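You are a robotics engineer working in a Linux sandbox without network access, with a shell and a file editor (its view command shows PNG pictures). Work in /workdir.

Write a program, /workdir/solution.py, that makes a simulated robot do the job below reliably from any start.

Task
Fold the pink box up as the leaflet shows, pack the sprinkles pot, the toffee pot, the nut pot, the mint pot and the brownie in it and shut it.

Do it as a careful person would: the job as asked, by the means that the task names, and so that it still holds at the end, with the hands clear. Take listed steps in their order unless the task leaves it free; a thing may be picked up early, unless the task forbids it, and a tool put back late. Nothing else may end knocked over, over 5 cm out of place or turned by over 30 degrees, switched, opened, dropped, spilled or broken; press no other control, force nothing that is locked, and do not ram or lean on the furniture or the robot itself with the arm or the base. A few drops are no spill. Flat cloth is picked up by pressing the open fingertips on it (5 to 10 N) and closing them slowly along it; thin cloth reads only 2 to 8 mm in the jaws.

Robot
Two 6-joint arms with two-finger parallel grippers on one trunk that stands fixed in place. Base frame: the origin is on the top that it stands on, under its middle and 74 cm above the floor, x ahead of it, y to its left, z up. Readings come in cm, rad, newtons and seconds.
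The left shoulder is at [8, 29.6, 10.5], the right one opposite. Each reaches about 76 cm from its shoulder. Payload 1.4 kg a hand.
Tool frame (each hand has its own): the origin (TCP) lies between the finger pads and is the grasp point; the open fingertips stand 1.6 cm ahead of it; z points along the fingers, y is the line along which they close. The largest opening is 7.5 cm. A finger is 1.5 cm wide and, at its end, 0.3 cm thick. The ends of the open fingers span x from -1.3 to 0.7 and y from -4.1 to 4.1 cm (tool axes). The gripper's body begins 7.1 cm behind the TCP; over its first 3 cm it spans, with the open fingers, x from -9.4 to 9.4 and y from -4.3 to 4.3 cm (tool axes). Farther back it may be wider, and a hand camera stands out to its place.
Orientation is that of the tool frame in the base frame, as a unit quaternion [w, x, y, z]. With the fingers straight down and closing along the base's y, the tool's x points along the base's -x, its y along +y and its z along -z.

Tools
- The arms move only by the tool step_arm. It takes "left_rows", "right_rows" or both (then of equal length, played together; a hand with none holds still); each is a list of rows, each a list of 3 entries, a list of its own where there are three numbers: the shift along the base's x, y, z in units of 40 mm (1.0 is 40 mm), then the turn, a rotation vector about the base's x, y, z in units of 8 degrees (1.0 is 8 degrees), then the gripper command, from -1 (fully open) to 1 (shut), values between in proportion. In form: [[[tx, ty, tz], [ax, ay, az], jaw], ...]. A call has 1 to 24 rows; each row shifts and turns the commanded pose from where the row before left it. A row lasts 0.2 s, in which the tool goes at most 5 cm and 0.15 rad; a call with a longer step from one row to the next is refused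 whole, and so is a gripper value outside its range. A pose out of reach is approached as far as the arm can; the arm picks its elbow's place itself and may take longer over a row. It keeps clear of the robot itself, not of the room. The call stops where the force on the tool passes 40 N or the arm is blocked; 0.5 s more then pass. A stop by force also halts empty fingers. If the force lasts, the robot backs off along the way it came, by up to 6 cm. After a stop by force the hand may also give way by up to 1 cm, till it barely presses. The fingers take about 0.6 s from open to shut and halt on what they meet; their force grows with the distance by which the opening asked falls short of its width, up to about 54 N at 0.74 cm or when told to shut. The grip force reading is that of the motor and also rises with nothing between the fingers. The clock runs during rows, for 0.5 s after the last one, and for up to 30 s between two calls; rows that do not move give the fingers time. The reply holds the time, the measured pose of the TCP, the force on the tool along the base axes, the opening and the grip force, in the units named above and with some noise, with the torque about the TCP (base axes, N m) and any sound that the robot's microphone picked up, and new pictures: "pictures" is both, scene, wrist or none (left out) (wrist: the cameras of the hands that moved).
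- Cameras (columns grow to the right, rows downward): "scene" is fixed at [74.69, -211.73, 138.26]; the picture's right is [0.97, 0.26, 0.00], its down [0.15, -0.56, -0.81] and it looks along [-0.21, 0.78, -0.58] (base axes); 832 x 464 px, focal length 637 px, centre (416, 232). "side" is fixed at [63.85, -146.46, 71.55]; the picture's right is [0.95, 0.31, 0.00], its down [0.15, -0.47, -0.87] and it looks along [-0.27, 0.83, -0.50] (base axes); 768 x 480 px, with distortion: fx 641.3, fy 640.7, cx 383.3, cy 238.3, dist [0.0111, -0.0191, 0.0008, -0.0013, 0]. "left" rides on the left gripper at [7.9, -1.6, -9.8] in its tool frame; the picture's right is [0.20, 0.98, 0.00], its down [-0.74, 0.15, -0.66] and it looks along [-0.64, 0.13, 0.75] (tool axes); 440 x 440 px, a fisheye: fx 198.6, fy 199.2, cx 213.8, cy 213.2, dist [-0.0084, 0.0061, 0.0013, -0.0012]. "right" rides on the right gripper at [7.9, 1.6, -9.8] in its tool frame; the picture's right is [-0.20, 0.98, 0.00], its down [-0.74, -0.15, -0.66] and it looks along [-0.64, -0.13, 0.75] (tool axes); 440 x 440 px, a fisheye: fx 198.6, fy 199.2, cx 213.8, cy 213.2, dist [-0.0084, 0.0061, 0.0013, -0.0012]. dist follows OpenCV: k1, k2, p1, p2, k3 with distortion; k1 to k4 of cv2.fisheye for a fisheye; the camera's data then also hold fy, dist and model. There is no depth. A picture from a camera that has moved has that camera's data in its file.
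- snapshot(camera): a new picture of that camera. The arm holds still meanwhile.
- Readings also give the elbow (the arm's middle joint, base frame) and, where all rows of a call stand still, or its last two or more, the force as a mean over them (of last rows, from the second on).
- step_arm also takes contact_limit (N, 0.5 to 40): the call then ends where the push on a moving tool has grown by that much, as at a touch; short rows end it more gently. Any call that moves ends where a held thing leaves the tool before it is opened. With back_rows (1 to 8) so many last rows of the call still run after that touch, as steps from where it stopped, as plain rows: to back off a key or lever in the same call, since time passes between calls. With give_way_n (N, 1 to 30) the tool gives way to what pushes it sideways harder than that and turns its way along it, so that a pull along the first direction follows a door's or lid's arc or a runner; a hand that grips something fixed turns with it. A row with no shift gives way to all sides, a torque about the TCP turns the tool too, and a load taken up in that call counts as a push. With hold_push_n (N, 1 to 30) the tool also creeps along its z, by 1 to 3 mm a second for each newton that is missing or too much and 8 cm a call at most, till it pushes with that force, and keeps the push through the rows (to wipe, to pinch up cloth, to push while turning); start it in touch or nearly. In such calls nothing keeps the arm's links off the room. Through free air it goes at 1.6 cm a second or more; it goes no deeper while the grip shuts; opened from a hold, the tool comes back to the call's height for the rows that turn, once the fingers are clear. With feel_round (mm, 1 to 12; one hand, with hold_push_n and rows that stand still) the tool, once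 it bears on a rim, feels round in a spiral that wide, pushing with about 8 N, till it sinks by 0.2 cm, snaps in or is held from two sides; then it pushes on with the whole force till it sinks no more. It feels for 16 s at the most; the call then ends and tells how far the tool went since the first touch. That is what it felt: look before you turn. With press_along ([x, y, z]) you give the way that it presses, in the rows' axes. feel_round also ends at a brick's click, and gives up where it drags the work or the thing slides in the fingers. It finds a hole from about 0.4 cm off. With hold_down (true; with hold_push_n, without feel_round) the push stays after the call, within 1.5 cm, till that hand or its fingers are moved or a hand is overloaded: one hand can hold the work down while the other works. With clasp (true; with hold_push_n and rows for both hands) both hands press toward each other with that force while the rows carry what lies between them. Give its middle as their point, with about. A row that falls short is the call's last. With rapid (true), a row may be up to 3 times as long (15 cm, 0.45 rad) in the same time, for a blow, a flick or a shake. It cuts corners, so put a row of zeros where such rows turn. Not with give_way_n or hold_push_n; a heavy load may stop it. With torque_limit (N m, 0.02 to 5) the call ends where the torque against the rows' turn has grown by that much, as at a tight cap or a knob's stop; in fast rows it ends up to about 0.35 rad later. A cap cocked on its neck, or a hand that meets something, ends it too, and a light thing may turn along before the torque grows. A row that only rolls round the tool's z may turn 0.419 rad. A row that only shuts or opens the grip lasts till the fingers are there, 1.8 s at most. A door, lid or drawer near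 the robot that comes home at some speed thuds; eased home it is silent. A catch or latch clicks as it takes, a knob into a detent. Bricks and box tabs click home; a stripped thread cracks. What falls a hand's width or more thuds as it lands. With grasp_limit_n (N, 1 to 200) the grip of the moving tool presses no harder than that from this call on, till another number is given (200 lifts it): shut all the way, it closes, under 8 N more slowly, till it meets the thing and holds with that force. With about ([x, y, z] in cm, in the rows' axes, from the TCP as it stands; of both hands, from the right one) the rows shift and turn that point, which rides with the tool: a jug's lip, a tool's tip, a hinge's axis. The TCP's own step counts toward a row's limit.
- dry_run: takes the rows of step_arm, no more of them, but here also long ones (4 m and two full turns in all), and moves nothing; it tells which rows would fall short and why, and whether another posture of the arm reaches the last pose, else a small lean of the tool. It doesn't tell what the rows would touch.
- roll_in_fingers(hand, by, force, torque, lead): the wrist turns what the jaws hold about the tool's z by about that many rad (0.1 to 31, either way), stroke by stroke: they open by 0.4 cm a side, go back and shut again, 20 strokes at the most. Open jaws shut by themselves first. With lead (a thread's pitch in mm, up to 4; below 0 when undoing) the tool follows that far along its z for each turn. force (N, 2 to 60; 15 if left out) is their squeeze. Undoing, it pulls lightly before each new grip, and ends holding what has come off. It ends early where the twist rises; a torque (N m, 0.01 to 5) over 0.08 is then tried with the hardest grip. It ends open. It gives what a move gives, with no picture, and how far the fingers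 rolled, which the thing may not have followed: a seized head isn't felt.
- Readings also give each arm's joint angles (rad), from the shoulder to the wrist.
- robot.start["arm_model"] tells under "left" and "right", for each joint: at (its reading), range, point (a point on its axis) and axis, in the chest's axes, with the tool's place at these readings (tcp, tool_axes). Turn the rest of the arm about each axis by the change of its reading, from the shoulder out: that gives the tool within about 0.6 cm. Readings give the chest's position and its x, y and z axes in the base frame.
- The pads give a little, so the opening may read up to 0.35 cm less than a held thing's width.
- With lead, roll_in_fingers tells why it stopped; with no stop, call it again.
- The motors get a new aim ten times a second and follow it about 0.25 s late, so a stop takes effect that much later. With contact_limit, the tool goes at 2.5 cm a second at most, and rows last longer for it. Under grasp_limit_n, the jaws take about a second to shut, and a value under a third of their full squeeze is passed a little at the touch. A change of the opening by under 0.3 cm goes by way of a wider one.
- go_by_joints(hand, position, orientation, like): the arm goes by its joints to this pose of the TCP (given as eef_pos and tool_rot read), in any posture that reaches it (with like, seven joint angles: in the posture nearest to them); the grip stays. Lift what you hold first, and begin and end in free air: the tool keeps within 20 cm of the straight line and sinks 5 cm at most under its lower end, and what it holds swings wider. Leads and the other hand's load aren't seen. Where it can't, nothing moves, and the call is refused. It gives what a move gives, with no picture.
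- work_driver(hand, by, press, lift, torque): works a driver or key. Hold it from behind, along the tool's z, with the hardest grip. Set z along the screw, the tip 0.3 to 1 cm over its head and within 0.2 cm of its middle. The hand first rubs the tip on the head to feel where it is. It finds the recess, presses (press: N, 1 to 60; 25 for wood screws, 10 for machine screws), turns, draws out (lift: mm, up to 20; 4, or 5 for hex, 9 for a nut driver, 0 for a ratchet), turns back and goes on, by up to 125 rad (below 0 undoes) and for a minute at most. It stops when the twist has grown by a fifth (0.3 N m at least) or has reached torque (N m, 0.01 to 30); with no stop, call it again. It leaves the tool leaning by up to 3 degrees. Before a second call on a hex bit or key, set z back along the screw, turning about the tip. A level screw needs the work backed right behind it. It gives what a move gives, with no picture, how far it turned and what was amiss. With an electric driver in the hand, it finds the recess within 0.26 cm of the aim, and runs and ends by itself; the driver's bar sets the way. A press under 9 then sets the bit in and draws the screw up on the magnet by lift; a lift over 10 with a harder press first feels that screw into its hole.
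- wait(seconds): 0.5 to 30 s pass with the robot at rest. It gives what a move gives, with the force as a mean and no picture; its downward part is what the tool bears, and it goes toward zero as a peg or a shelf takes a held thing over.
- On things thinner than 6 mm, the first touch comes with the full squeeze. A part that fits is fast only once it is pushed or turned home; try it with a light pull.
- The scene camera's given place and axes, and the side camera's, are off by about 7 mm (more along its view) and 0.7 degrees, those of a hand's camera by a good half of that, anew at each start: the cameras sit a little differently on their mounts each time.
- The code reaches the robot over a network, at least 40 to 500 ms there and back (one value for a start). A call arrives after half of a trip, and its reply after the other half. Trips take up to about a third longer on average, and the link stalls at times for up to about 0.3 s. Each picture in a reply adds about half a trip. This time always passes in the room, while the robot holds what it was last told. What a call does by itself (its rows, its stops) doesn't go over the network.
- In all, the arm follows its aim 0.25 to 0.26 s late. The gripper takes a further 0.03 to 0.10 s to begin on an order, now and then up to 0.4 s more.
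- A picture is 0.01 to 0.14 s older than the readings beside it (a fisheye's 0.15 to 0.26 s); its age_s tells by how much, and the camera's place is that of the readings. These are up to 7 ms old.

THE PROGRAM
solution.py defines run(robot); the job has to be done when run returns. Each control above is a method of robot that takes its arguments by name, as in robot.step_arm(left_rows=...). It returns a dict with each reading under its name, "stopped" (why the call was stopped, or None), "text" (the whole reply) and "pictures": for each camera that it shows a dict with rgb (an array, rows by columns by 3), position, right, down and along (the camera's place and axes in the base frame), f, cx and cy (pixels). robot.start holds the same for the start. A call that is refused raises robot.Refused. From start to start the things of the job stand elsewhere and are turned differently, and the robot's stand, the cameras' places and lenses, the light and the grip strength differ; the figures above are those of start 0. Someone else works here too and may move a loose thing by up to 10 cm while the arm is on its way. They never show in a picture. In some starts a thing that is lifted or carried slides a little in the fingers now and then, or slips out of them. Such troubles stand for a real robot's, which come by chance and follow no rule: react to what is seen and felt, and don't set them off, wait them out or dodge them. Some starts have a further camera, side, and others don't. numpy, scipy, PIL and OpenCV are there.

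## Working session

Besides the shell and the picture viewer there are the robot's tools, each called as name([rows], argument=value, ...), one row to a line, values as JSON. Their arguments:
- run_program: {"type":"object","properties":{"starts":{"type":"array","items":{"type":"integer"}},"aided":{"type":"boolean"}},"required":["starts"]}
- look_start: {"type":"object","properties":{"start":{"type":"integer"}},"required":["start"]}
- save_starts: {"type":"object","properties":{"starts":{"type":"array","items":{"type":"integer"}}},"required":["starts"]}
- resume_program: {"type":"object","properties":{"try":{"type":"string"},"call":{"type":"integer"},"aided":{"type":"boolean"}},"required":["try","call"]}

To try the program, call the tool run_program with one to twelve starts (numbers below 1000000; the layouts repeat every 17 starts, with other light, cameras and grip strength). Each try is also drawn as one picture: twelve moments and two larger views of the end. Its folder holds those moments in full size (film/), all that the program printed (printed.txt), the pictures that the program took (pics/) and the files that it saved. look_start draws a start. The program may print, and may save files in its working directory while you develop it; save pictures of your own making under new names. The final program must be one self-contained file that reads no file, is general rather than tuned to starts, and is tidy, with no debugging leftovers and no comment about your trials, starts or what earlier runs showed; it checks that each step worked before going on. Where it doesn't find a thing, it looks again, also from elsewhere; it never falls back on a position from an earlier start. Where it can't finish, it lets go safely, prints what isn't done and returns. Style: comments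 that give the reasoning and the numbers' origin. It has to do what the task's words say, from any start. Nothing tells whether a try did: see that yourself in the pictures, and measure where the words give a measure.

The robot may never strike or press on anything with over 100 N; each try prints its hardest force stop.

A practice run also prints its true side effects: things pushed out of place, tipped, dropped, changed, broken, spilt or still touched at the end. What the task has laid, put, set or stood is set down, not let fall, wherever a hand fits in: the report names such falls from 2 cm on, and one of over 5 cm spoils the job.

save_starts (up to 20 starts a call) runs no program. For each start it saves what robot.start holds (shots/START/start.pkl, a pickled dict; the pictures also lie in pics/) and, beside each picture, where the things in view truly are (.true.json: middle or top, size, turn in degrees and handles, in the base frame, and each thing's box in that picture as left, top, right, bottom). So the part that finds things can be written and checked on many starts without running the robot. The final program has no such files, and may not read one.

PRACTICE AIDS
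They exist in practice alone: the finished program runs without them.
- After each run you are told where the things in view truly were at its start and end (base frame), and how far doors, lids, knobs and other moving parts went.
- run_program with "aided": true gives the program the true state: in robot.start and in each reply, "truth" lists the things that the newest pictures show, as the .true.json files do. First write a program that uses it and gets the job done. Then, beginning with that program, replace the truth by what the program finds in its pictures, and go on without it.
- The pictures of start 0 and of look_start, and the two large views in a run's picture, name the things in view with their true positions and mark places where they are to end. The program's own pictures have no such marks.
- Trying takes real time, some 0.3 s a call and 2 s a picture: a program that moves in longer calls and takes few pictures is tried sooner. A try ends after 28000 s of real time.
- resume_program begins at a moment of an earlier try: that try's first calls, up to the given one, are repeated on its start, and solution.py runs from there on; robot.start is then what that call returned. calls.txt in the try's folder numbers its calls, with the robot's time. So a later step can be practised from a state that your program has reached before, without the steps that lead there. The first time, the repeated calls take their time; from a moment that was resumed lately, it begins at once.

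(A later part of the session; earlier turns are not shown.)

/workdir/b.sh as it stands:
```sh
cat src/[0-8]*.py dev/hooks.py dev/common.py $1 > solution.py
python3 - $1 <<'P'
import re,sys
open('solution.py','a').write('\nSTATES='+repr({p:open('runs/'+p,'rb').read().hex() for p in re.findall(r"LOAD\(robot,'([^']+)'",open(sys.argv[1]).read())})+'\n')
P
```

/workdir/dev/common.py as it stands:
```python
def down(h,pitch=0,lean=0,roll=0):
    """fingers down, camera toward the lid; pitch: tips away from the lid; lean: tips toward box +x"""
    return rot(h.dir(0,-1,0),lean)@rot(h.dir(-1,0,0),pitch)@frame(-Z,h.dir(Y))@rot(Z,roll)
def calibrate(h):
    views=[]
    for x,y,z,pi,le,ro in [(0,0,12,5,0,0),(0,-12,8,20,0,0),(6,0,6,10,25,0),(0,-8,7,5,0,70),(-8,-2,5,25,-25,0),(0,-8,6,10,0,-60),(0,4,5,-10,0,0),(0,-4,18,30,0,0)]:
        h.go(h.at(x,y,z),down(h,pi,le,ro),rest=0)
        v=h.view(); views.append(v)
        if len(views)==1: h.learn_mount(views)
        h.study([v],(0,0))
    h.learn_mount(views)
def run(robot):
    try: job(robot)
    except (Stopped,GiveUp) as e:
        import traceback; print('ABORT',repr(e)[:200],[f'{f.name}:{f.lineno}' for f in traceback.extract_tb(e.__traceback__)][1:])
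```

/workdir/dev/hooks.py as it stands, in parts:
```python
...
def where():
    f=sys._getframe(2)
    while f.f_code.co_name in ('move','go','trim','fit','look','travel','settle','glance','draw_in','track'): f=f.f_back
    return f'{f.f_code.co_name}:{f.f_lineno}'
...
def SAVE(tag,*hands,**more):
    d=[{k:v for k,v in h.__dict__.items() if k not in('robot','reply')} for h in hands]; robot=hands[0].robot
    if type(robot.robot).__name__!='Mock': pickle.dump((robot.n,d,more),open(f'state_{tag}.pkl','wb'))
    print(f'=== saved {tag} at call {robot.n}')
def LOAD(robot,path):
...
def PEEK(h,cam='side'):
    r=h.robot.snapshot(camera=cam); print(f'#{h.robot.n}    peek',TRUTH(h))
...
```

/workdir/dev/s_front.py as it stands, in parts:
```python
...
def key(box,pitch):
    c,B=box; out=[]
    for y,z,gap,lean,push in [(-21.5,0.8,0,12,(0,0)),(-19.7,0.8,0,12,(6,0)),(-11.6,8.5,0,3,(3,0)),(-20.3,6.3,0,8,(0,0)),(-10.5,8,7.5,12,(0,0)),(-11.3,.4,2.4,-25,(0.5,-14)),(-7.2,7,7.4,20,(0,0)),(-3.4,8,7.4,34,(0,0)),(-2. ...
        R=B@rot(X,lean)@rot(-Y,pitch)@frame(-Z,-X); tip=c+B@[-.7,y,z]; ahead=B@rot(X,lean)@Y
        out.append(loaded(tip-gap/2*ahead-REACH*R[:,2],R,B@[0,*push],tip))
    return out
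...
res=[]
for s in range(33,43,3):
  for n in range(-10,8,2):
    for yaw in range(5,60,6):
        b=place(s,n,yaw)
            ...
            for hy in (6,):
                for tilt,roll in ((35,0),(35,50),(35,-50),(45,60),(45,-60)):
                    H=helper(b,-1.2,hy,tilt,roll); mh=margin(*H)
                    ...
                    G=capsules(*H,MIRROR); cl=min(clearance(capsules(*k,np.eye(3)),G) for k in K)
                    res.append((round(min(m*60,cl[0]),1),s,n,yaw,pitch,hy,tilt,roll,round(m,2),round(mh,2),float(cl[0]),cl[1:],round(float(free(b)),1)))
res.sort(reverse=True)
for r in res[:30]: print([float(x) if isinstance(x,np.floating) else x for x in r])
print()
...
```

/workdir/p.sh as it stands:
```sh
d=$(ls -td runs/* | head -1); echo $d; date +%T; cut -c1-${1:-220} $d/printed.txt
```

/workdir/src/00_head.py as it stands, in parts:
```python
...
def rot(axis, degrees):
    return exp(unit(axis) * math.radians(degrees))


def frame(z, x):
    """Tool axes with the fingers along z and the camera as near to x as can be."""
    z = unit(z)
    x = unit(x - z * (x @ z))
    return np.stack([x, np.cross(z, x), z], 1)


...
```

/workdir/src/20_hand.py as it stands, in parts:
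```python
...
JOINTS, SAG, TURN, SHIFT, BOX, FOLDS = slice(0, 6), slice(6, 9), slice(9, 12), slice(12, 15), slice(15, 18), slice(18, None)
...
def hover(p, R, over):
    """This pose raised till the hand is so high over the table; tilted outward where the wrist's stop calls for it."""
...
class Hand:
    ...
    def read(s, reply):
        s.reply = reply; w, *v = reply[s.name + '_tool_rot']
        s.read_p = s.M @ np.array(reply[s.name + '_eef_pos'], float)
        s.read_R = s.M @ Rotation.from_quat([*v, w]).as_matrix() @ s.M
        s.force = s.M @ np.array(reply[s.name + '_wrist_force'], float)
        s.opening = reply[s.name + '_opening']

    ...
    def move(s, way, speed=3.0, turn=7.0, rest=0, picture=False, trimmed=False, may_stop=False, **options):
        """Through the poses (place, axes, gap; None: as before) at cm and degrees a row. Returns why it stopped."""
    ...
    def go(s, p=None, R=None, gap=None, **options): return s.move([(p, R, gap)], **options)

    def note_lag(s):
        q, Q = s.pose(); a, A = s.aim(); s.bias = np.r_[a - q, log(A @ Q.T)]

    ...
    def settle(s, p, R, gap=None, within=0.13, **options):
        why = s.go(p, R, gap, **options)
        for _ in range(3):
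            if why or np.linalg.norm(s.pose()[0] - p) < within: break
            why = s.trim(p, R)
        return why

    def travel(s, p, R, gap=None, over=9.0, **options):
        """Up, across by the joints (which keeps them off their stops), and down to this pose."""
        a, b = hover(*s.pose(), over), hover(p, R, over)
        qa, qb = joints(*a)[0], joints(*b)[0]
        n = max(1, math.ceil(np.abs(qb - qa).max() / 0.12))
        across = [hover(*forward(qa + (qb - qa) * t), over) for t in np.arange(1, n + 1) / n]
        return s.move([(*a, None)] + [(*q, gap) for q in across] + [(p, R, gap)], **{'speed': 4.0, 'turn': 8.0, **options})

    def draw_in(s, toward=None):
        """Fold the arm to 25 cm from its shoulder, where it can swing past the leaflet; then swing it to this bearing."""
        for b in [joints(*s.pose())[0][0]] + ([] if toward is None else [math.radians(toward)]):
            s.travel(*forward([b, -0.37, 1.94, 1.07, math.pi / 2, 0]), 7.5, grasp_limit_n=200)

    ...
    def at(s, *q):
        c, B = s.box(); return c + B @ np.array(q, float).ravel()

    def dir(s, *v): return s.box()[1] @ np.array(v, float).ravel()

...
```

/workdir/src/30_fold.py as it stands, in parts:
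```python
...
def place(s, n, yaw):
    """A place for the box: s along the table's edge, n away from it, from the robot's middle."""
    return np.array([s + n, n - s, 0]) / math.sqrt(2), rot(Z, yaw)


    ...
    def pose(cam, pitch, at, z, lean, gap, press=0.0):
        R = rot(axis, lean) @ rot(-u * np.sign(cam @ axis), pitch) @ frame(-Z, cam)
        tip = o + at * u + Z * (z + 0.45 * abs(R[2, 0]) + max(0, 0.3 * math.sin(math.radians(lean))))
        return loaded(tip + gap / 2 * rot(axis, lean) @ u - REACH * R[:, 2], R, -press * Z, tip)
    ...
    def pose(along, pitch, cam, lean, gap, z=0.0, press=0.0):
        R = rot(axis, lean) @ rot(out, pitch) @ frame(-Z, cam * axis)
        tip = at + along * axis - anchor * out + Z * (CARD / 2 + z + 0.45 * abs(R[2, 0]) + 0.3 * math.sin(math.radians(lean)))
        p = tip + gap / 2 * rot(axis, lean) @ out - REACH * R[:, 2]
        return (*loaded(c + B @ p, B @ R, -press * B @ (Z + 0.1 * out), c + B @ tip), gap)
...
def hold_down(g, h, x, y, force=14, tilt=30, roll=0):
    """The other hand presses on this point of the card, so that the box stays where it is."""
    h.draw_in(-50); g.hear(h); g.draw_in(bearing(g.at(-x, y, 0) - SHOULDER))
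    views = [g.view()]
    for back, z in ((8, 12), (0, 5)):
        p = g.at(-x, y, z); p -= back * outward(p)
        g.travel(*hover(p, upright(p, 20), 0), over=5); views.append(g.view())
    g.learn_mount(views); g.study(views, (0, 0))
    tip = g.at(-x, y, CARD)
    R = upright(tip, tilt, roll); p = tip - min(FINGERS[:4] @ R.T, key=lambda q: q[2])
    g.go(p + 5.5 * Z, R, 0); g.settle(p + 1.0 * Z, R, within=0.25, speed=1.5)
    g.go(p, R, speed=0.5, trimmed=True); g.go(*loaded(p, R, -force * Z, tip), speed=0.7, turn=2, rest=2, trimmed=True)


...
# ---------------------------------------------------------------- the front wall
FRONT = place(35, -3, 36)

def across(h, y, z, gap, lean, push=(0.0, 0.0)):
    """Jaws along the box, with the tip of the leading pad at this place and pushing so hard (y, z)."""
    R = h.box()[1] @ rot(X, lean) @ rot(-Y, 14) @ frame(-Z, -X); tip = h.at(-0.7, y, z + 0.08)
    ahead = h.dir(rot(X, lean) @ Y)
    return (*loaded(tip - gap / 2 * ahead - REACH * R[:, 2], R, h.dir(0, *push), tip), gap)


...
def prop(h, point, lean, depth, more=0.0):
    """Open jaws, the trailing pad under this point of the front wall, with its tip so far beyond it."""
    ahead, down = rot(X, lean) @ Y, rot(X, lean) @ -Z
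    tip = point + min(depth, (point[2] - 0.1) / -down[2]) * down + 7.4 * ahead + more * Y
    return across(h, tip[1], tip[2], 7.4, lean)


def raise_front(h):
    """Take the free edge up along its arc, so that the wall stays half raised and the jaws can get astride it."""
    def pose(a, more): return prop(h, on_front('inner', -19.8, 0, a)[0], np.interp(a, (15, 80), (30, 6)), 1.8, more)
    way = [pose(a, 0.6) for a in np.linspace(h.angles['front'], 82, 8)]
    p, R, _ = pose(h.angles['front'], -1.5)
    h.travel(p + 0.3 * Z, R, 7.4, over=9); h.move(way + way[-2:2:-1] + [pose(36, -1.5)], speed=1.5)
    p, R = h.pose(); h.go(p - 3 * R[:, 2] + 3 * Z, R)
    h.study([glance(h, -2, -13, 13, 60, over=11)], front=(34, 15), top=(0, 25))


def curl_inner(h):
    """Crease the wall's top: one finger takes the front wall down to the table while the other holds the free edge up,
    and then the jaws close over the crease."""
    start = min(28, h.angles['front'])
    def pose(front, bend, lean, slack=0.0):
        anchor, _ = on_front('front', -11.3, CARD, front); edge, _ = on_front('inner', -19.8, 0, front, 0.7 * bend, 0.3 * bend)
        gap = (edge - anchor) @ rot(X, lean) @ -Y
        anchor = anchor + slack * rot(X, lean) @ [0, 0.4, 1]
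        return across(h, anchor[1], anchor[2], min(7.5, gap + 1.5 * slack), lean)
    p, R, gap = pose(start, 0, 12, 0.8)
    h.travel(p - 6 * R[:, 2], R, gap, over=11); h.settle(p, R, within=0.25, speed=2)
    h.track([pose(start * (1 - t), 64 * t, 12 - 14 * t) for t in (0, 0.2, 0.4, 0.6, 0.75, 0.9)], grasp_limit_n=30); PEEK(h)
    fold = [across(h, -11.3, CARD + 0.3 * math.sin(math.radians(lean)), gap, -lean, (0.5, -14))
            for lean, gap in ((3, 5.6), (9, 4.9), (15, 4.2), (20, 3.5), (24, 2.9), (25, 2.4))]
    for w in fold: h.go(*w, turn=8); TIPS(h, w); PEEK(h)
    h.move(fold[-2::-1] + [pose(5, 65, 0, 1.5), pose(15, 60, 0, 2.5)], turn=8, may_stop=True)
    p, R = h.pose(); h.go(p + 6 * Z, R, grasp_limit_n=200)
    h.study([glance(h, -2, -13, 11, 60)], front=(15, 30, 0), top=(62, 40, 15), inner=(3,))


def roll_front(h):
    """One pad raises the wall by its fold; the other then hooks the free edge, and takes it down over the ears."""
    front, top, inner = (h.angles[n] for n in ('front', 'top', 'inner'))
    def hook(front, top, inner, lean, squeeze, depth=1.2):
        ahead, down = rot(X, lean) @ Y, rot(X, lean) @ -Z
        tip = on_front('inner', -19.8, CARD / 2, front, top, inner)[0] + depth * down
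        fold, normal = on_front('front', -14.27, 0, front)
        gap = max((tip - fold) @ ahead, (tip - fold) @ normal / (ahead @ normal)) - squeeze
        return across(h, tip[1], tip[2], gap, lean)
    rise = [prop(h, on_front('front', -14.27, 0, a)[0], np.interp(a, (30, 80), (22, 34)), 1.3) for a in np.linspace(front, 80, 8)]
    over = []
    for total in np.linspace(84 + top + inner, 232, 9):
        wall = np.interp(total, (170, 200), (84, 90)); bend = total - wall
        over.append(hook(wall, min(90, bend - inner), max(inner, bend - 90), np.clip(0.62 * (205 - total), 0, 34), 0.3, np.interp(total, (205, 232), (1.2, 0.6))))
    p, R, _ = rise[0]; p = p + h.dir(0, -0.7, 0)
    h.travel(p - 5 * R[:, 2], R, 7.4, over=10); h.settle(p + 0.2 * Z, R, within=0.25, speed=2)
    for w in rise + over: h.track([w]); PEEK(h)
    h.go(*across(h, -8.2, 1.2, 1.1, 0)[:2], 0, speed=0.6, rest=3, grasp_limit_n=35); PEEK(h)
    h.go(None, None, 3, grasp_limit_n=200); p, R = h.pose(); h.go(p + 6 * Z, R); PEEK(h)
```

```bash
cd /workdir && python3 - <<'E'
s=open('src/30_fold.py').read()
s=s.replace("g.go(p + 5.5 * Z, R, 0); g.settle(p + 1.0 * Z, R, within=0.25, speed=1.5)\n    g.go(p, R, speed=0.5, trimmed=True); g.go(","g.move([(p + 6.5 * Z, R, 0), (p + 2.5 * Z, R, 0)], speed=2); g.note_lag()\n    g.go(p, R, speed=0.7, trimmed=True); g.go(")
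s=s.replace("    p, R = h.pose(); h.go(p - 3 * R[:, 2] + 3 * Z, R)\n","    h.withdraw(2, 3)\n")
s=s.replace("    p, R = h.pose(); h.go(p + 6 * Z, R, grasp_limit_n=200)\n","    h.withdraw(0, 6, grasp_limit_n=200)\n")
s=s.replace("p, R = h.pose(); h.go(p + 6 * Z, R); PEEK(h)","h.withdraw(0, 6); PEEK(h)")
s=s.replace("np.interp(a, (15, 80), (30, 6))","np.interp(a, (15, 80), (27, 4))")
open('src/30_fold.py','w').write(s)
s=open('src/20_hand.py').read()
s=s.replace('''    def draw_in(s''','''    def withdraw(s, back, up=0.0, gap=None, **options):
        """Back along the fingers, and up."""
        p, R = s.pose(); p1 = p - back * R[:, 2]
        return s.move([(*hover(q, R, -9), gap) for q in (p1, p1 + up / 2 * Z, p1 + up * Z)[back == 0:3 if up else 1]], **options)

    def draw_in(s''')
open('src/20_hand.py','w').write(s)
s=open('dev/hooks.py').read()
s=s.replace("'draw_in','track'","'draw_in','track','withdraw'")
open('dev/hooks.py','w').write(s)
E
cat > dev/e1.py <<'E'
def job(robot):
    h,g=LOAD(robot,'045_start3/state_a.pkl')
    raise_front(h)
    SAVE('b',h,g)
    curl_inner(h)
    SAVE('c',h,g)
    roll_front(h)
    SAVE('d',h,g)
E
sh b.sh dev/e1.py && python3 dev/mock.py 3 2>&1 | head -30
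```

```text
mock done
```

resume_program(try="045_start3", call=201, aided=true)

```text
start 3: the program ran to its end; ended at 507 s after 77 calls; force stops 0; side effects: kit box is still touched; picture: runs/046_start3/film.png
truly, at the start (base frame, cm): pink box middle [28.0, -39.6, 0.2], turned 65.0 degrees; sprinkles pot middle [63.9, -45.2, 1.4], turned -133.0 degrees; pink box inside top [27.8, -39.6, 0.3], turned 65.0 degrees; toffee pot middle [25.9, -4.9, 1.4], turned -165.0 degrees; nut pot middle [50.9, -29.2, 1.4], turned 129.0 degrees; mint pot middle [53.1, -51.7, 1.4], turned 152.0 degrees; brownie middle [54.9, -60.0, 1.2], turned -46.0 degrees; pink box left side middle [23.2, -49.8, 0.2], turned to 0.0 degrees (shut 90.0, open 0.0); pink box left back ear middle [12.6, -44.8, 0.2], turned to 0.0 degrees (shut 90.0, open 0.0); black shaft seal middle [28.3, 15.6, 0.7], turned -43.0 degrees; pink box left front ear middle [33.8, -54.8, 0.2], turned to -0.0 degrees (shut 90.0, open 0.0); pink box back wall middle [17.4, -34.6, 0.2], turned to -0.0 degrees (shut 90.0, open 0.0); pink box left lid wing middle [2.6, -39.0, 0.2], turned to 0.0 degrees (shut 90.0, open 0.0); pink box front wall middle [38.6, -44.6, 0.2], turned to -0.0 degrees (shut 90.0, open 0.0); pink box lid middle [7.2, -29.9, 0.2], turned to 0.0 degrees (shut 90.0, open 0.0); pink box wall top middle [41.2, -45.9, 0.2], turned to -0.0 degrees (shut 90.0, open 0.0)
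truly, at the end (base frame, cm): pink box middle [23.2, -29.2, 0.2], turned 41.0 degrees; sprinkles pot middle [63.9, -45.2, 1.4], turned -133.0 degrees; pink box inside top [23.1, -29.1, 0.3], turned 41.0 degrees; toffee pot middle [25.2, -2.5, 1.4], turned 168.0 degrees; nut pot middle [50.9, -29.2, 1.4], turned 129.0 degrees; mint pot middle [54.5, -53.9, 1.4], turned 150.0 degrees; brownie middle [54.9, -60.0, 1.2], turned -46.0 degrees; pink box back wall middle [15.6, -20.3, 0.2], turned to 0.2 degrees (shut 90.0, open 0.0); pink box right back ear middle [22.4, -17.2, 3.6], turned to 72.6 degrees (shut 90.0, open 0.0); pink box left back ear middle [11.9, -26.3, 3.3], turned to 73.8 degrees (shut 90.0, open 0.0); pink box left front ear middle [24.7, -41.4, 3.3], turned to 62.8 degrees (shut 90.0, open 0.0); pink box front wall middle [30.8, -38.1, 0.6], turned to 10.5 degrees (shut 90.0, open 0.0); pink box wall top middle [32.6, -40.2, 1.3], turned to 16.3 degrees (shut 90.0, open 0.0); pink box inner wall middle [34.2, -42.1, 2.6], turned to 2.9 degrees (shut 90.0, open 0.0); pink box right front ear middle [35.5, -32.2, 3.6], turned to 61.4 degrees (shut 90.0, open 0.0); pink box right side middle [30.6, -22.9, 2.5], turned to 65.1 degrees (shut 90.0, open 0.0)
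truly, parts that move: pink box left side turns from 90 (shut) to 0 (open) degrees: 0 at the start, 0 to 77 on the way, 75.2 at the end; pink box left back ear turns from 90 (shut) to 0 (open) degrees: 0 at the start, 0 to 74.1 on the way, 73.8 at the end; pink box left front ear turns from 90 (shut) to 0 (open) degrees: -0 at the start, -0 to 73.8 on the way, 62.8 at the end; pink box back wall turns from 90 (shut) to 0 (open) degrees: -0 at the start, -14.2 to 7.6 on the way, 0.2 at the end; pink box left lid wing turns from 90 (shut) to 0 (open) degrees: 0 at the start, 0 to 1.3 on the way, 1.3 at the end; pink box front wall turns from 90 (shut) to 0 (open) degrees: -0 at the start, -0.2 to 47 on the way, 10.5 at the end; pink box lid turns from 90 (shut) to 0 (open) degrees: 0 at the start, -0.1 to 0 on the way, -0.1 at the end; pink box wall top turns from 90 (shut) to 0 (open) degrees: -0 at the start, -0.2 to 102.3 on the way, 16.3 at the end
 5.16] err[-0.15  0.44  0.25] r[ 1.4 -0.6  0.8] F[ 1. -2.  0.] o=5.97/5.96 g=0.1  
      tips [-0.7 -9.3  2.7] [-0.7 -3.6  4.5] off [ 0.  -0.1 -0.1] [-0.   0.1  0. ]
#263    peek BOX[23.2,-29.2,0.2] 41 tilt0 earBL=74 earBR=73 earFL=63 earFR=61 front=10 inner=3 sideL=75 top=16
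#264r roll_front:867  t=497 box[-0.99 -7.06  4.49] err[-0.04  0.07  0.12] r[ 0.5 -0.5  0.6] F[ 0. -2.  1.] o=5.5/5.52 g=0.1  
      tips [-0.6 -9.5  2.4] [-0.6 -4.1  3.3] off [ 0.1 -0.4 -0.1] [ 0.1 -0.4 -0.2]
#265    peek BOX[23.2,-29.2,0.2] 41 tilt0 earBL=74 earBR=73 earFL=63 earFR=61 front=10 inner=3 sideL=75 top=16
#266r roll_front:867  t=498 box[-1.27 -6.27  4.11] err[-0.22  0.34  0.19] r[ 1.4 -0.2  0.9] F[ 1. -2.  1.] o=5.2/5.19 g=0.0  
      tips [-0.9 -8.7  2.3] [-0.9 -3.5  2.7] off [-0.2  0.3  0. ] [-0.2  0.3  0.1]
#267    peek BOX[23.2,-29.2,0.2] 41 tilt0 earBL=74 earBR=73 earFL=63 earFR=61 front=10 inner=3 sideL=75 top=16
#268r roll_front:867  t=499 box[-0.94 -6.88  3.44] err[-0.06  0.11  0.15] r[ 0.4 -0.2  0.7] F[ 0. -2.  1.] o=4.69/4.72 g=0.1  
      tips [-0.5 -9.3  1.8] [-0.5 -4.6  1.8] off [ 0.2 -0.3  0. ] [ 0.2 -0.3 -0.1]
#269    peek BOX[23.2,-29.2,0.2] 41 tilt0 earBL=74 earBR=73 earFL=63 earFR=61 front=10 inner=3 sideL=75 top=16
#270r roll_front:867  t=501 box[-1.28 -6.97  3.05] err[-0.24  0.07  0.23] r[-0.2  0.1 -0.3] F[0. 1. 2.] o=4.18/4.18 g=0.1  
      tips [-0.9 -9.1  1.4] [-0.8 -4.9  1.4] off [-0.2 -0.1  0.1] [-0.1 -0.1  0.1]
#271    peek BOX[23.2,-29.2,0.2] 41 tilt0 earBL=74 earBR=73 earFL=63 earFR=61 front=10 inner=3 sideL=75 top=16
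#272r roll_front:867  t=502 box[-1.18 -7.08  2.44] err[-0.32  0.25  0.1 ] r[ 0.1  0.5 -0.4] F[-1.  2.  0.] o=3.52/3.51 g=0.1  
      tips [-0.8 -8.8  0.8] [-0.8 -5.3  0.8] off [-0.1  0.2 -0.1] [-0.1  0.2 -0.1]
#273    peek BOX[23.2,-29.2,0.2] 41 tilt0 earBL=74 earBR=73 earFL=63 earFR=61 front=10 inner=3 sideL=75 top=16
#274r roll_front:868  t=504 box[-1.28 -8.91  3.06] err[-0.18 -0.15  0.13] r[-0.6 -0.1 -0.7] F[-0. -0. -0.] o=0.0/0.00 g=0.0  
#275    peek BOX[23.2,-29.2,0.2] 41 tilt0 earBL=74 earBR=73 earFL=63 earFR=61 front=10 inner=3 sideR=65 top=16
#276r roll_front:869  t=506 box[-1.23 -8.89  3.06] err[-0.14 -0.1   0.12] r[-0.6 -0.1 -0.6] F[1. 0. 0.] o=2.99/3.00 g=0.1  
#277r roll_front:869  t=507 box[-1.01 -9.36  9.01] err[ 0.21 -0.46 -0.06] r[-1.1 -0.7 -0.2] F[ 1.  0. -1.] o=2.99/3.00 g=0.0  
#278    peek BOX[23.2,-29.2,0.2] 41 tilt0 earBL=74 earBR=73 earFL=63 earFR=61 front=10 inner=3 sideR=65 top=16
=== saved d at call 278
```

```bash
cd /workdir && cat > q.sh <<'E'
sh p.sh 260 | sed 's/earBL=[0-9]* //; s/earBR=[0-9]* //; s/tilt0 //; s/BOX.[^ ]* [0-9]* //; s/  */ /g; s/\. / /g; s/\.\]/]/g' | cut -c1-${1:-170}
E
sh q.sh | awk '/peek|fit|tips|saved|ABORT/ {print; next} {print $1,$2,$(NF-4),$(NF-3),$(NF-2),$(NF-1),$NF}' | head -120
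```

```text
awk: cmd. line:1: (FILENAME=- FNR=1) fatal: attempt to access field -3
```

```bash
cd /workdir && sh q.sh 150 | head -78 | cut -c1-150
```

```text
runs/046_start3
22:22:49
#202r raise_front:826 t=424 box[ -1.25 -17.23 5.57] err[-0.15 0.18 0.32] r[-0.1 -0 -0.4] F[-1 3 -2] o=7.47/7.40 g=0.0 
#204r raise_front:826 t=431 box[ -1.28 -15.93 7.48] err[-0.17 -0.1 0.01] r[-0.9 0.3 -0.6] F[-0 2 -1] o=7.47/7.40 g=0.1 
#205r raise_front:827 t=432 box[ -1.82 -16.8 12.17] err[-0.07 -0.24 -0.15] r[-0.3 -0.2 -0.4] F[ 0 -1 -2] o=7.47/7.40 g=0.1 
#206r raise_front:828 t=437 box[ -2.06 -12.86 13.07] err[-0.07 0.16 0.07] r[ 0.5 -0 1 ] F[ 1 -3 2] o=7.47/7.50 g=0.0 
#207 fit r 91/91+106/198 box[ 24.1 -28.8] 40.7 front=38~1.3 top=-2~3.1 | T: earFL=66 front=35 sideL=75 sideR=65
=== saved b at call 207
#208r curl_inner:841 t=444 box[ -2.81 -15.83 9.19] err[-0.26 0.24 0.44] r[ 0.3 0.5 -0.5] F[-0 0 1] o=7.47/7.50 g=0.1 
#209r curl_inner:841 t=445 box[ -1.55 -14.69 3.4 ] err[-0.45 0.17 0.35] r[0.1 0.5 0.7] F[-0 0 0] o=7.47/7.50 g=0.0 
#210r curl_inner:841 t=446 box[ -0.96 -15.09 2.99] err[-0.3 -0.07 0.28] r[-0.4 0.5 0.4] F[-1 0 1] o=7.47/7.50 g=0.0 
#211r curl_inner:841 t=447 box[ -1.06 -14.95 2.91] err[-0.26 -0.16 0.14] r[-0.5 0.2 -0.1] F[ 1 0 -1] o=7.47/7.50 g=0.1 
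#212r curl_inner:842 t=449 box[ -1.11 -14.5 2.54] err[-0.26 -0.05 0.39] r[-0.2 0.1 -0.3] F[-0 -2 9] o=6.64/6.70 g=0.1 
 tips [ -0.7 -17.4 0.2] [ -0.7 -10.9 1.6] off [-0 0.1 0.2] [0 0.1 0.3]
#213r curl_inner:842 t=450 box[ -1.09 -14.41 2.39] err[-0.24 0.21 0.49] r[ 0.5 0.3 -0.2] F[-1 -4 10] o=6.68/6.70 g=0.7 
 tips [ -0.7 -17.4 0.2] [ -0.7 -10.8 1.3] off [0 0.3 0.1] [0 0.2 0.1]
#214r curl_inner:842 t=450 box[ -1.15 -14.4 2.31] err[-0.29 0.46 0.52] r[ 1.1 0.1 -0.3] F[ 1 -4 13] o=6.7/6.70 g=1.3 
 tips [ -0.7 -17.5 0.3] [ -0.7 -10.9 1.1] off [-0 0.2 0 ] [-0 0.3 0.1]
#215r curl_inner:842 t=451 box[ -1.16 -14.39 2.29] err[-0.34 0.64 0.58] r[ 1.7 -0 -0.4] F[-1 -4 16] o=6.7/6.70 g=1.9 
 tips [ -0.7 -17.6 0.4] [ -0.7 -10.9 0.9] off [-0 0.1 0 ] [-0 0.3 0.1]
#216r curl_inner:842 t=453 box[ -1.16 -14.33 2.13] err[-0.4 0.76 0.49] r[ 1.9 0.1 -0.7] F[ 0 -2 13] o=6.32/6.26 g=1.6 
 tips [ -0.8 -17.4 0.4] [ -0.7 -11.1 0.6] off [-0.1 0.1 -0.1] [-0 0.1 -0.1]
#217r curl_inner:842 t=454 box[ -1.13 -14.28 2.11] err[-0.43 0.79 0.43] r[ 2.1 0.5 -0.7] F[-1 -2 15] o=6.32/6.26 g=2.0 
 tips [ -0.7 -17.5 0.5] [ -0.7 -11.1 0.4] off [-0 -0.1 -0.1] [-0 0.2 -0 ]
#218 peek earFL=63 earFR=62 inner=15 sideR=65 top=40
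#219r curl_inner:845 t=455 box[ -1.2 -13.87 2.16] err[ 0.25 -0.24 0.5 ] r[-0.7 -1.5 -0 ] F[ 1 -3 13] o=5.62/5.60 g=0.8 
 tips [ -0.8 -16.7 0.6] [ -0.8 -11.1 0.4] off [ 0.3 -0.3 0.5] [ 0.3 -0.3 0.5]
#220 peek earFL=63 earFR=62 inner=17 sideR=65 top=50
#221r curl_inner:845 t=457 box[ -1.2 -13.35 2.41] err[ 0.41 -0.84 0.63] r[-2.3 -1.6 0.2] F[ 1 -1 11] o=4.91/4.90 g=2.3 
 tips [ -0.8 -16 1.2] [ -0.8 -11.2 0.4] off [ 0.5 -0.9 0.8] [ 0.5 -0.9 0.6]
#222 peek earFL=63 earFR=62 inner=16 sideR=65 top=63
#223r curl_inner:845 t=459 box[ -1.17 -12.73 2.51] err[ 0.61 -1.28 0.8 ] r[-3.4 -1.7 0.6] F[-0 -1 12] o=4.17/4.20 g=0.4 
 tips [ -0.7 -15.2 1.4] [ -0.7 -11.1 0.4] off [ 0.7 -1.3 1 ] [ 0.7 -1.4 0.7]
#224 peek earFL=63 earFR=62 inner=16 sideR=65 top=76
#225r curl_inner:845 t=460 box[ -1.2 -12.3 2.54] err[ 0.73 -1.71 1.03] r[-4.6 -1.8 0.6] F[ 1 -2 8] o=3.49/3.50 g=0.7 
 tips [ -0.8 -14.5 1.6] [ -0.8 -11.2 0.4] off [ 0.8 -1.8 1.2] [ 0.8 -1.9 1 ]
#226 peek earFL=63 earFR=62 inner=14 sideR=65 top=87
#227r curl_inner:845 t=462 box[ -1.22 -11.96 2.46] err[ 0.81 -2.02 1.19] r[-5.5 -1.9 0.8] F[-0 -4 7] o=2.92/2.90 g=0.0 
 tips [ -0.8 -14 1.6] [ -0.8 -11.3 0.4] off [ 0.9 -2.1 1.4] [ 0.9 -2.2 1.1]
#228 peek earFL=63 earFR=62 inner=13 sideR=65 top=96
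#229r curl_inner:845 t=463 box[ -1.25 -11.75 2.39] err[ 0.81 -2.13 1.27] r[-5.7 -1.6 0.7] F[-0 -7 4] o=2.44/2.40 g=1.1 
 tips [ -0.8 -13.5 1.4] [ -0.8 -11.3 0.4] off [ 0.9 -2.3 1.5] [ 0.9 -2.3 1.2]
#230 peek earFL=63 earFR=63 inner=13 sideR=65 top=102
#231r curl_inner:846 t=466 box[ -1.23 -14.3 5.03] err[-0.13 -0.35 -0.05] r[-0.9 0.1 -0.4] F[-0 -0 -2] o=7.5/7.50 g=0.1 
#232r curl_inner:847 t=467 box[ -1.02 -14.76 10.96] err[ 0.21 -0.44 -0.08] r[-1.1 -0.6 -0.1] F[ 1 0 -1] o=7.5/7.50 g=0.1 
#233r curl_inner:848 t=471 box[ -1.99 -12.9 11.12] err[0 0.12 0.12] r[-0.2 -0.3 0.8] F[ 0 3 -2] o=7.5/7.50 g=0.0 
#234 fit r 87/97+100/182 box[ 24 -28.8] 40.7 front=11~1.1 top=61~5.1 inner=-0~5.6 | T: earFL=63 front=11 inner=5 sideL=75 sideR=65 top=53
=== saved c at call 234
#235r roll_front:866 t=478 box[ -2.54 -14.07 7.82] err[-0.23 -0.5 0.23] r[-1.7 0 -0.1] F[-2 -3 5] o=7.5/7.40 g=0.5 
#236r roll_front:866 t=479 box[ -1.76 -11.55 3.8 ] err[-0.66 0.2 0.51] r[0.2 0.8 0.6] F[-1 -4 10] o=7.49/7.40 g=0.0 
#237r roll_front:866 t=480 box[ -1.57 -11.75 3.39] err[-1.12 0.2 0.6 ] r[-0.2 2.9 0.5] F[-3 -2 11] o=7.49/7.40 g=0.1 
#238r roll_front:866 t=481 box[ -1.56 -11.81 3.34] err[-1.58 0.14 0.65] r[-0.5 4.5 -0 ] F[-2 -4 17] o=7.48/7.40 g=0.1 
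#239r roll_front:866 t=482 box[ -1.53 -11.81 3.33] err[-2 0.09 0.68] r[-0.8 5.8 -0.6] F[-4 -5 18] o=7.48/7.40 g=0.1 
#240r roll_front:867 t=483 box[ -1.56 -11.49 3.13] err[-2.46 -0.35 0.71] r[-2.1 7.2 -0.5] F[-8 -6 22] o=7.49/7.40 g=0.0 
 tips [ -1.2 -14.4 0.3] [-1.2 -7.4 2.9] off [-0.5 -0.6 0.1] [-0.5 -0.4 -0.1]
#241 peek earFL=63 earFR=61 inner=3 sideR=65
#242r roll_front:867 t=484 box[ -1.5 -11.44 3.21] err[-2.86 -1.09 0.3 ] r[-3.9 8.4 -0.2] F[-9 -8 19] o=7.5/7.40 g=0.7 
 tips [ -1.1 -14.4 0.4] [-1.1 -7.4 3 ] off [-0.4 -0.9 -0.3] [-0.4 -0.7 -0.5]
#243 peek earFL=63 earFR=61 inner=3 sideR=65
#244r roll_front:867 t=485 box[ 0.92 -9.79 3.94] err[-0.85 -0.53 -0.2 ] r[-1.9 2.4 0.1] F[ 0 -3 4] o=7.5/7.40 g=0.2 
 tips [ 1.7 -12.5 1 ] [ 1.3 -5.7 4 ] off [ 2.4 0.6 -0.6] [ 2 0.6 -0.3]
#245 peek earFL=63 earFR=61 front=4 inner=3 sideR=65 top=16
#246r roll_front:867 t=486 box[ 0.04 -9.4 5.44] err[ 0.3 -0 -0.05] r[-0.2 -1.4 -0 ] F[-0 0 -1] o=7.5/7.40 g=0.0 
 tips [ 0.7 -12 2.3] [ 0.5 -5.3 5.6] off [1.4 0.6 0.1] [1.2 0.6 0.3]
#247 peek earFL=63 earFR=61 front=10 inner=3 sideR=65 top=16
#248r roll_front:867 t=488 box[-1.17 -9.5 6.12] err[ 0.23 -0.1 -0 ] r[-0.5 -1.6 0.1] F[-0 2 -0] o=7.5/7.40 g=0.1 
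 tips [ -0.7 -12.1 3 ] [-0.8 -5.4 6.3] off [-0 -0.2 0 ] [-0.1 -0.1 0 ]
#249 peek earFL=63 earFR=61 front=10 inner=3 sideR=65 top=16
#250r roll_front:867 t=489 box[-1.51 -8.92 6.73] err[-0.17 -0.24 0.01] r[-1.1 -0.2 0.5] F[-1 3 0] o=7.5/7.40 g=0.0 
 tips [ -1.2 -11.4 3.5] [-1.1 -4.8 7.1] off [-0.5 -0.2 0 ] [-0.4 -0.1 -0 ]
#251 peek earFL=63 earFR=61 front=10 inner=3 sideR=65 top=16
#252r roll_front:867 t=490 box[-1.22 -8.07 7.26] err[-0.29 -0.24 0.05] r[-1.3 0.4 0.1] F[-1 3 0] o=7.5/7.40 g=0.2 
 tips [ -0.9 -10.4 3.9] [-0.8 -4 7.8] off [-0.2 -0.1 0 ] [-0.1 0 0 ]
#253 peek earFL=63 earFR=61 front=10 inner=3 sideR=65 top=16
 !! margin 0.01 row 0 of 1 roll_front:867 [-0.4 0.33 1.79 1.53 1.11 -1.18]
#254r roll_front:867 t=491 box[-1.04 -7.26 7.53] err[-0.23 -0.17 -0.03] r[-1.1 0.6 -0.4] F[-1 2 -1] o=7.5/7.40 g=0.1 
 tips [-0.7 -9.4 4.1] [-0.6 -3.2 8.3] off [ 0 0 -0.1] [ 0.1 0.1 -0 ]
#255 peek earFL=63 earFR=61 front=10 inner=3 sideL=75 top=16
```

```bash
cd /workdir && python3 - <<'E'
s=open('src/30_fold.py').read()
s=s.replace("np.interp(a, (30, 80), (22, 34)), 1.3)","np.interp(a, (30, 80), (26, 32)), 1.3)")
s=s.replace("np.clip(0.62 * (205 - total), 0, 34)","np.clip(0.62 * (205 - total), 0, 32)")
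s=s.replace('''p = p + h.dir(0, -0.7, 0)
    h.travel(p - 5 * R[:, 2], R, 7.4, over=10); h.settle(p + 0.2 * Z, R, within=0.25, speed=2)
''','''p = p + h.dir(0, -2.2, 0.3)
    h.travel(p - 6 * R[:, 2], R, 7.4, over=10); h.go(p, R, speed=2)
''')
open('src/30_fold.py','w').write(s)
E
cat > dev/e1.py <<'E'
def job(robot):
    h,g=LOAD(robot,'046_start3/state_c.pkl')
    roll_front(h)
    SAVE('d',h,g)
E
sh b.sh dev/e1.py && python3 dev/mock.py 3 2>&1 | head -30
```

```text
   !! margin -0.07 row 21 of 22 roll_front:866 [-0.52  0.47  1.46  1.6   1.23 -1.28]
   !! margin -0.0 row 0 of 4 roll_front:866 [-0.51  0.46  1.53  1.54  1.22 -1.26]
mock done
```

```bash
cd /workdir && sed -i 's/h.travel(p - 6 \* R\[:, 2\], R, 7.4, over=10); h.go(p, R, speed=2)/h.travel(*hover(p - 6 * R[:, 2], R, 0), 7.4, over=10); h.move([(*hover(p - 3 * R[:, 2], R, 0), None), (p, R, None)], speed=2)/' src/30_fold.py && sh b.sh dev/e1.py && python3 dev/mock.py 3 2>&1 | head -30
```

```text
mock done
```

resume_program(try="046_start3", call=234, aided=true)

```text
start 3: the program ran to its end; ended at 487 s after 17 calls; force stops 0; side effects: kit box is still touched; kit box front is still touched; kit box left side is still touched; picture: runs/047_start3/film.png
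truly, at the start (base frame, cm): pink box middle [28.0, -39.6, 0.2], turned 65.0 degrees; sprinkles pot middle [63.9, -45.2, 1.4], turned -133.0 degrees; pink box inside top [27.8, -39.6, 0.3], turned 65.0 degrees; toffee pot middle [25.9, -4.9, 1.4], turned -165.0 degrees; nut pot middle [50.9, -29.2, 1.4], turned 129.0 degrees; mint pot middle [53.1, -51.7, 1.4], turned 152.0 degrees; brownie middle [54.9, -60.0, 1.2], turned -46.0 degrees; pink box left side middle [23.2, -49.8, 0.2], turned to 0.0 degrees (shut 90.0, open 0.0); pink box left back ear middle [12.6, -44.8, 0.2], turned to 0.0 degrees (shut 90.0, open 0.0); black shaft seal middle [28.3, 15.6, 0.7], turned -43.0 degrees; pink box left front ear middle [33.8, -54.8, 0.2], turned to -0.0 degrees (shut 90.0, open 0.0); pink box back wall middle [17.4, -34.6, 0.2], turned to -0.0 degrees (shut 90.0, open 0.0); pink box left lid wing middle [2.6, -39.0, 0.2], turned to 0.0 degrees (shut 90.0, open 0.0); pink box front wall middle [38.6, -44.6, 0.2], turned to -0.0 degrees (shut 90.0, open 0.0); pink box lid middle [7.2, -29.9, 0.2], turned to 0.0 degrees (shut 90.0, open 0.0); pink box wall top middle [41.2, -45.9, 0.2], turned to -0.0 degrees (shut 90.0, open 0.0)
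truly, at the end (base frame, cm): pink box middle [23.2, -29.3, 0.2], turned 40.0 degrees; sprinkles pot middle [63.9, -45.2, 1.4], turned -133.0 degrees; pink box inside top [23.1, -29.1, 0.3], turned 40.0 degrees; toffee pot middle [25.2, -2.5, 1.4], turned 168.0 degrees; nut pot middle [50.9, -29.2, 1.4], turned 129.0 degrees; mint pot middle [54.5, -53.9, 1.4], turned 150.0 degrees; brownie middle [54.9, -60.0, 1.2], turned -46.0 degrees; pink box inner wall middle [29.3, -36.5, 7.6], turned to 4.7 degrees (shut 90.0, open 0.0); pink box wall top middle [30.3, -37.7, 5.2], turned to 51.1 degrees (shut 90.0, open 0.0); pink box back wall middle [15.6, -20.3, 0.2], turned to 0.3 degrees (shut 90.0, open 0.0); pink box front wall middle [29.8, -37.0, 2.5], turned to 66.6 degrees (shut 90.0, open 0.0); pink box left front ear middle [24.2, -40.5, 3.4], turned to 82.0 degrees (shut 90.0, open 0.0); pink box left back ear middle [11.9, -26.2, 3.3], turned to 73.8 degrees (shut 90.0, open 0.0); pink box right back ear middle [22.5, -17.2, 3.6], turned to 72.6 degrees (shut 90.0, open 0.0); pink box right front ear middle [34.8, -31.8, 3.7], turned to 78.3 degrees (shut 90.0, open 0.0); pink box right side middle [30.6, -22.9, 2.5], turned to 63.7 degrees (shut 90.0, open 0.0)
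truly, parts that move: pink box left side turns from 90 (shut) to 0 (open) degrees: 0 at the start, 0 to 75.4 on the way, 75.1 at the end; pink box left back ear turns from 90 (shut) to 0 (open) degrees: 0 at the start, 0 to 73.9 on the way, 73.8 at the end; pink box left front ear turns from 90 (shut) to 0 (open) degrees: -0 at the start, -0 to 82 on the way, 82 at the end; pink box back wall turns from 90 (shut) to 0 (open) degrees: -0 at the start, -0 to 0.5 on the way, 0.3 at the end; pink box left lid wing turns from 90 (shut) to 0 (open) degrees: 0 at the start, 0 to 0 on the way, 0 at the end; pink box front wall turns from 90 (shut) to 0 (open) degrees: -0 at the start, -0 to 66.6 on the way, 66.6 at the end; pink box lid turns from 90 (shut) to 0 (open) degrees: 0 at the start, 0 to 0 on the way, 0 at the end; pink box wall top turns from 90 (shut) to 0 (open) degrees: -0 at the start, -0 to 101.2 on the way, 51.1 at the end
-1.3 -0.3]
#238    peek BOX[23.2,-29.3,0.2] 40 tilt0 earBL=74 earBR=73 earFL=63 earFR=62 front=11 inner=5 sideR=65 top=53
#239r roll_front:867  t=480 box[ -1.25 -12.3    3.16] err[-0.76 -2.6  -0.45] r[-7.2  1.6  2.1] F[ -4. -10.  13.] o=7.45/7.40 g=1.1  
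      tips [ -0.8 -15.1   0.2] [-0.9 -8.2  3. ] off [-0.1 -1.7 -0.5] [-0.2 -1.5 -0.9]
#240    peek BOX[23.2,-29.3,0.2] 40 tilt0 earBL=74 earBR=73 earFL=63 earFR=62 front=11 inner=5 sideR=65 top=53
#241r roll_front:867  t=481 box[-0.44 -9.87  4.26] err[-0.09 -2.   -0.85] r[-5.6 -0.3  1.5] F[ 0. -6.  0.] o=7.42/7.40 g=2.0  
      tips [  0.1 -12.4   1.1] [-0.  -5.8  4.5] off [ 0.8  0.7 -0.5] [ 0.7  0.6 -0.3]
#242    peek BOX[23.2,-29.3,0.2] 40 tilt0 earBL=74 earBR=73 earFL=63 earFR=61 front=32 inner=5 sideR=65 top=53
#243r roll_front:867  t=482 box[-0.61 -8.93  5.83] err[ 0.4  -0.9  -0.47] r[-2.1 -1.9  0.4] F[ 1. -2. -4.] o=7.43/7.40 g=1.6  
      tips [ -0.2 -11.3   2.5] [-0.1 -4.9  6.3] off [0.5 1.3 0.2] [0.6 1.1 0.6]
#244    peek BOX[23.2,-29.3,0.2] 40 tilt0 earBL=74 earBR=73 earFL=76 earFR=68 front=52 inner=5 sideR=64 top=53
#245r roll_front:867  t=483 box[-1.03 -9.16  6.3 ] err[ 0.47 -0.61 -0.31] r[-1.7 -2.2  0.2] F[ 1. -1. -3.] o=7.43/7.40 g=1.3  
      tips [ -0.6 -11.6   3.1] [-0.6 -5.1  6.7] off [0.1 0.3 0.1] [0.1 0.3 0.2]
#246    peek BOX[23.2,-29.3,0.2] 40 tilt0 earBL=74 earBR=73 earFL=76 earFR=68 front=51 inner=5 sideR=64 top=53
#247r roll_front:867  t=484 box[-1.15 -9.07  6.52] err[ 0.42 -0.89 -0.52] r[-2.5 -1.9  0.5] F[ 0. -1. -4.] o=7.43/7.40 g=0.7  
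      tips [ -0.7 -11.5   3.3] [-0.8 -5.   6.9] off [-0.  -0.4 -0.2] [-0.1 -0.3 -0.3]
#248    peek BOX[23.2,-29.3,0.2] 40 tilt0 earBL=74 earBR=73 earFL=77 earFR=70 front=54 inner=5 sideR=64 top=53
#249r roll_front:867  t=485 box[-1.22 -8.52  7.04] err[ 0.3  -1.36 -0.67] r[-4.1 -1.7  1. ] F[ 1. -6. -3.] o=7.44/7.40 g=1.5  
      tips [ -0.8 -11.    3.8] [-0.8 -4.5  7.4] off [-0.1 -0.6 -0.1] [-0.1 -0.5 -0.3]
#250    peek BOX[23.2,-29.3,0.2] 40 tilt0 earBL=74 earBR=73 earFL=80 earFR=74 front=61 inner=5 sideR=64 top=53
   !! margin -0.01 row 0 of 1 roll_front:867 [-0.4   0.29  1.83  1.55  1.13 -1.15]
#251r roll_front:867  t=486 box[-1.28 -8.11  7.04] err[0. 0. 0.] r[0. 0. 0.] F[ 1. -7. -0.] o=7.42/7.40 g=2.2  ['right hand out of reach, approached as far as the arm can: row 1 (row 1: joint 4 at its end (1 is at the shoulder); short by 0.6 cm and 0.017 rad)']
ABORT Stopped('out of reach') ['job:981', 'roll_front:867', 'track:464', 'go:451', 'move:448']
```

```bash
cd /workdir && sh q.sh 150 | sed 's/box\[.*F\[/F[/; s/roll_front://' | paste -sd' ' | sed 's/ #\([0-9]*\)r /\n#\1r /g' | cut -c1-220
```

```text
runs/047_start3 22:36:28
#235r 866 t=476 F[-1 3 -1] o=7.4/7.40 g=0.0 
#236r 866 t=478 F[ 0 0 -0] o=7.4/7.40 g=0.1 
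#237r 867 t=479 F[-2 -7 14] o=7.41/7.40 g=0.1   tips [ -0.9 -15.3 0.3] [-0.9 -8.4 3.1] off [-0.2 -1.5 0.1] [-0.2 -1.3 -0.3] #238 peek earFL=63 earFR=62 front=11 inner=5 sideR=65 top=53
#239r 867 t=480 F[ -4 -10 13] o=7.45/7.40 g=1.1   tips [ -0.8 -15.1 0.2] [-0.9 -8.2 3 ] off [-0.1 -1.7 -0.5] [-0.2 -1.5 -0.9] #240 peek earFL=63 earFR=62 front=11 inner=5 sideR=65 top=53
#241r 867 t=481 F[ 0 -6 0] o=7.42/7.40 g=2.0   tips [ 0.1 -12.4 1.1] [-0 -5.8 4.5] off [ 0.8 0.7 -0.5] [ 0.7 0.6 -0.3] #242 peek earFL=63 earFR=61 front=32 inner=5 sideR=65 top=53
#243r 867 t=482 F[ 1 -2 -4] o=7.43/7.40 g=1.6   tips [ -0.2 -11.3 2.5] [-0.1 -4.9 6.3] off [0.5 1.3 0.2] [0.6 1.1 0.6] #244 peek earFL=76 earFR=68 front=52 inner=5 sideR=64 top=53
#245r 867 t=483 F[ 1 -1 -3] o=7.43/7.40 g=1.3   tips [ -0.6 -11.6 3.1] [-0.6 -5.1 6.7] off [0.1 0.3 0.1] [0.1 0.3 0.2] #246 peek earFL=76 earFR=68 front=51 inner=5 sideR=64 top=53
#247r 867 t=484 F[ 0 -1 -4] o=7.43/7.40 g=0.7   tips [ -0.7 -11.5 3.3] [-0.8 -5 6.9] off [-0 -0.4 -0.2] [-0.1 -0.3 -0.3] #248 peek earFL=77 earFR=70 front=54 inner=5 sideR=64 top=53
#249r 867 t=485 F[ 1 -6 -3] o=7.44/7.40 g=1.5   tips [ -0.8 -11 3.8] [-0.8 -4.5 7.4] off [-0.1 -0.6 -0.1] [-0.1 -0.5 -0.3] #250 peek earFL=80 earFR=74 front=61 inner=5 sideR=64 top=53  !! margin -0.01 row 0 of 1 867 [-0.
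#251r 867 t=486 F[ 1 -7 -0] o=7.42/7.40 g=2.2 ['right hand out of reach, approached as far as the ABORT Stopped('out of reach') ['job:981', '867', 'track:464', 'go:451', 'move:448']
```

```bash
cd /workdir && python3 - <<'E'
s=open('dev/s_front.py').read()
s=s.replace("[(-21.5,0.8,0,12,(0,0)),(-19.7,0.8,0,12,(6,0)),(-11.6,8.5,0,3,(3,0)),(-20.3,6.3,0,8,(0,0)),(-10.5,8,7.5,12,(0,0)),(-11.3,.4,2.4,-25,(0.5,-14)),(-7.2,7,7.4,20,(0,0)),(-3.4,8,7.4,34,(0,0)),(-2.5,3.5,6,10,(0,0)),(-8.2,7,3,0,(0,0))]",
"[(-13.5,4.5,7.4,27,(0,0)),(-8.5,8,7.4,17,(3,0)),(-3.4,10,7.4,4,(3,0)),(-10.5,8,7.5,12,(0,0)),(-11.3,.4,2.4,-25,(0.5,-14)),(-11,7,7.4,24,(0,0)),(-3.2,7.6,7.4,28,(7,0)),(-2.5,3.5,6,10,(0,0)),(-8.2,7,3,0,(0,0))]")
s=s.replace("range(33,43,3)","range(27,41,2)").replace("(14,)","(14,22)").replace("((35,0),(35,50),(35,-50),(45,60),(45,-60))","((36,52),)").replace("range(5,60,6)","range(12,60,4)").replace("min(m*60,cl[0])","min(m*30,cl[0])")
s=s[:s.rindex('print()')].replace("res[:30]","res[:22]")
open('dev/s_front.py','w').write(s)
E
python3 dev/s_front.py | cut -c1-90
```

```text
[6.7, 29, 4, 44, 14, 6, 36, 52, 0.23, 1.08, 6.7, (5, 5), 2.8]
[6.4, 35, 0, 40, 22, 6, 36, 52, 0.21, 1.21, 6.9, (5, 5), 2.8]
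[6.3, 33, 0, 44, 22, 6, 36, 52, 0.21, 1.22, 6.3, (5, 5), 3.7]
[6.2, 29, 4, 48, 22, 6, 36, 52, 0.23, 1.09, 6.2, (5, 5), 2.8]
[6.2, 27, 6, 40, 14, 6, 36, 52, 0.21, 0.95, 7.2, (2, 5), 2.3]
[6.1, 29, 4, 48, 14, 6, 36, 52, 0.24, 1.09, 6.1, (5, 5), 2.8]
[6.0, 33, 2, 48, 22, 6, 36, 52, 0.22, 1.22, 6.0, (5, 5), 2.6]
[6.0, 27, 4, 48, 14, 6, 36, 52, 0.2, 1.01, 6.0, (5, 5), 2.6]
[5.9, 35, -2, 36, 22, 6, 36, 52, 0.2, 1.21, 7.1, (5, 5), 2.4]
[5.9, 31, 2, 48, 22, 6, 36, 52, 0.25, 1.22, 5.9, (5, 5), 2.5]
[5.8, 33, 0, 40, 22, 6, 36, 52, 0.19, 1.22, 6.8, (5, 5), 2.7]
[5.8, 29, 2, 48, 14, 6, 36, 52, 0.2, 1.14, 5.8, (5, 5), 3.6]
[5.6, 37, -4, 28, 22, 6, 36, 52, 0.19, 1.15, 8.0, (5, 5), 2.2]
[5.6, 31, 4, 52, 22, 6, 36, 52, 0.24, 1.19, 5.6, (5, 5), 2.2]
[5.6, 31, 2, 48, 14, 6, 36, 52, 0.19, 1.22, 5.9, (5, 5), 2.5]
[5.6, 31, 0, 48, 22, 6, 36, 52, 0.19, 1.22, 5.6, (5, 5), 4.5]
[5.5, 33, 0, 48, 22, 6, 36, 52, 0.18, 1.22, 5.7, (5, 5), 4.6]
[5.5, 33, 0, 40, 14, 6, 36, 52, 0.18, 1.22, 6.8, (5, 5), 2.7]
[5.4, 35, 0, 44, 22, 6, 36, 52, 0.18, 1.21, 6.3, (5, 5), 3.8]
[5.4, 33, 2, 52, 22, 6, 36, 52, 0.18, 1.22, 5.4, (5, 5), 3.7]
[5.3, 31, 2, 52, 22, 6, 36, 52, 0.22, 1.22, 5.3, (5, 5), 3.5]
[5.3, 31, 0, 44, 14, 6, 36, 52, 0.18, 1.22, 6.2, (5, 5), 3.5]
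```

```bash
cd /workdir && python3 - <<'E'
s=open('src/30_fold.py').read()
s=s.replace("FRONT = place(35, -3, 36)","FRONT = place(33, 0, 43)").replace("rot(-Y, 14) @ frame(-Z, -X); tip = h.at(-0.7, y, z + 0.08)","rot(-Y, 22) @ frame(-Z, -X); tip = h.at(0.3, y, z + 0.17)")
s=s.replace("np.interp(a, (30, 80), (26, 32)), 1.3)","np.interp(a, (30, 80), (24, 27)), 1.3)")
s=s.replace("np.clip(0.62 * (205 - total), 0, 32), 0.3, np.interp(total, (205, 232), (1.2, 0.6))","np.clip(0.62 * (205 - total), 0, 27), 0.3, np.interp(total, (140, 160, 205, 232), (2.1, 1.2, 1.2, 0.6))")
s=s.replace("(point[2] - 0.1) / -down[2])","(point[2] - 0.55) / -down[2])")
open('src/30_fold.py','w').write(s)
E
sh b.sh dev/e1.py && python3 dev/mock.py 3 2>&1 | head -30
```

```text
mock done
```

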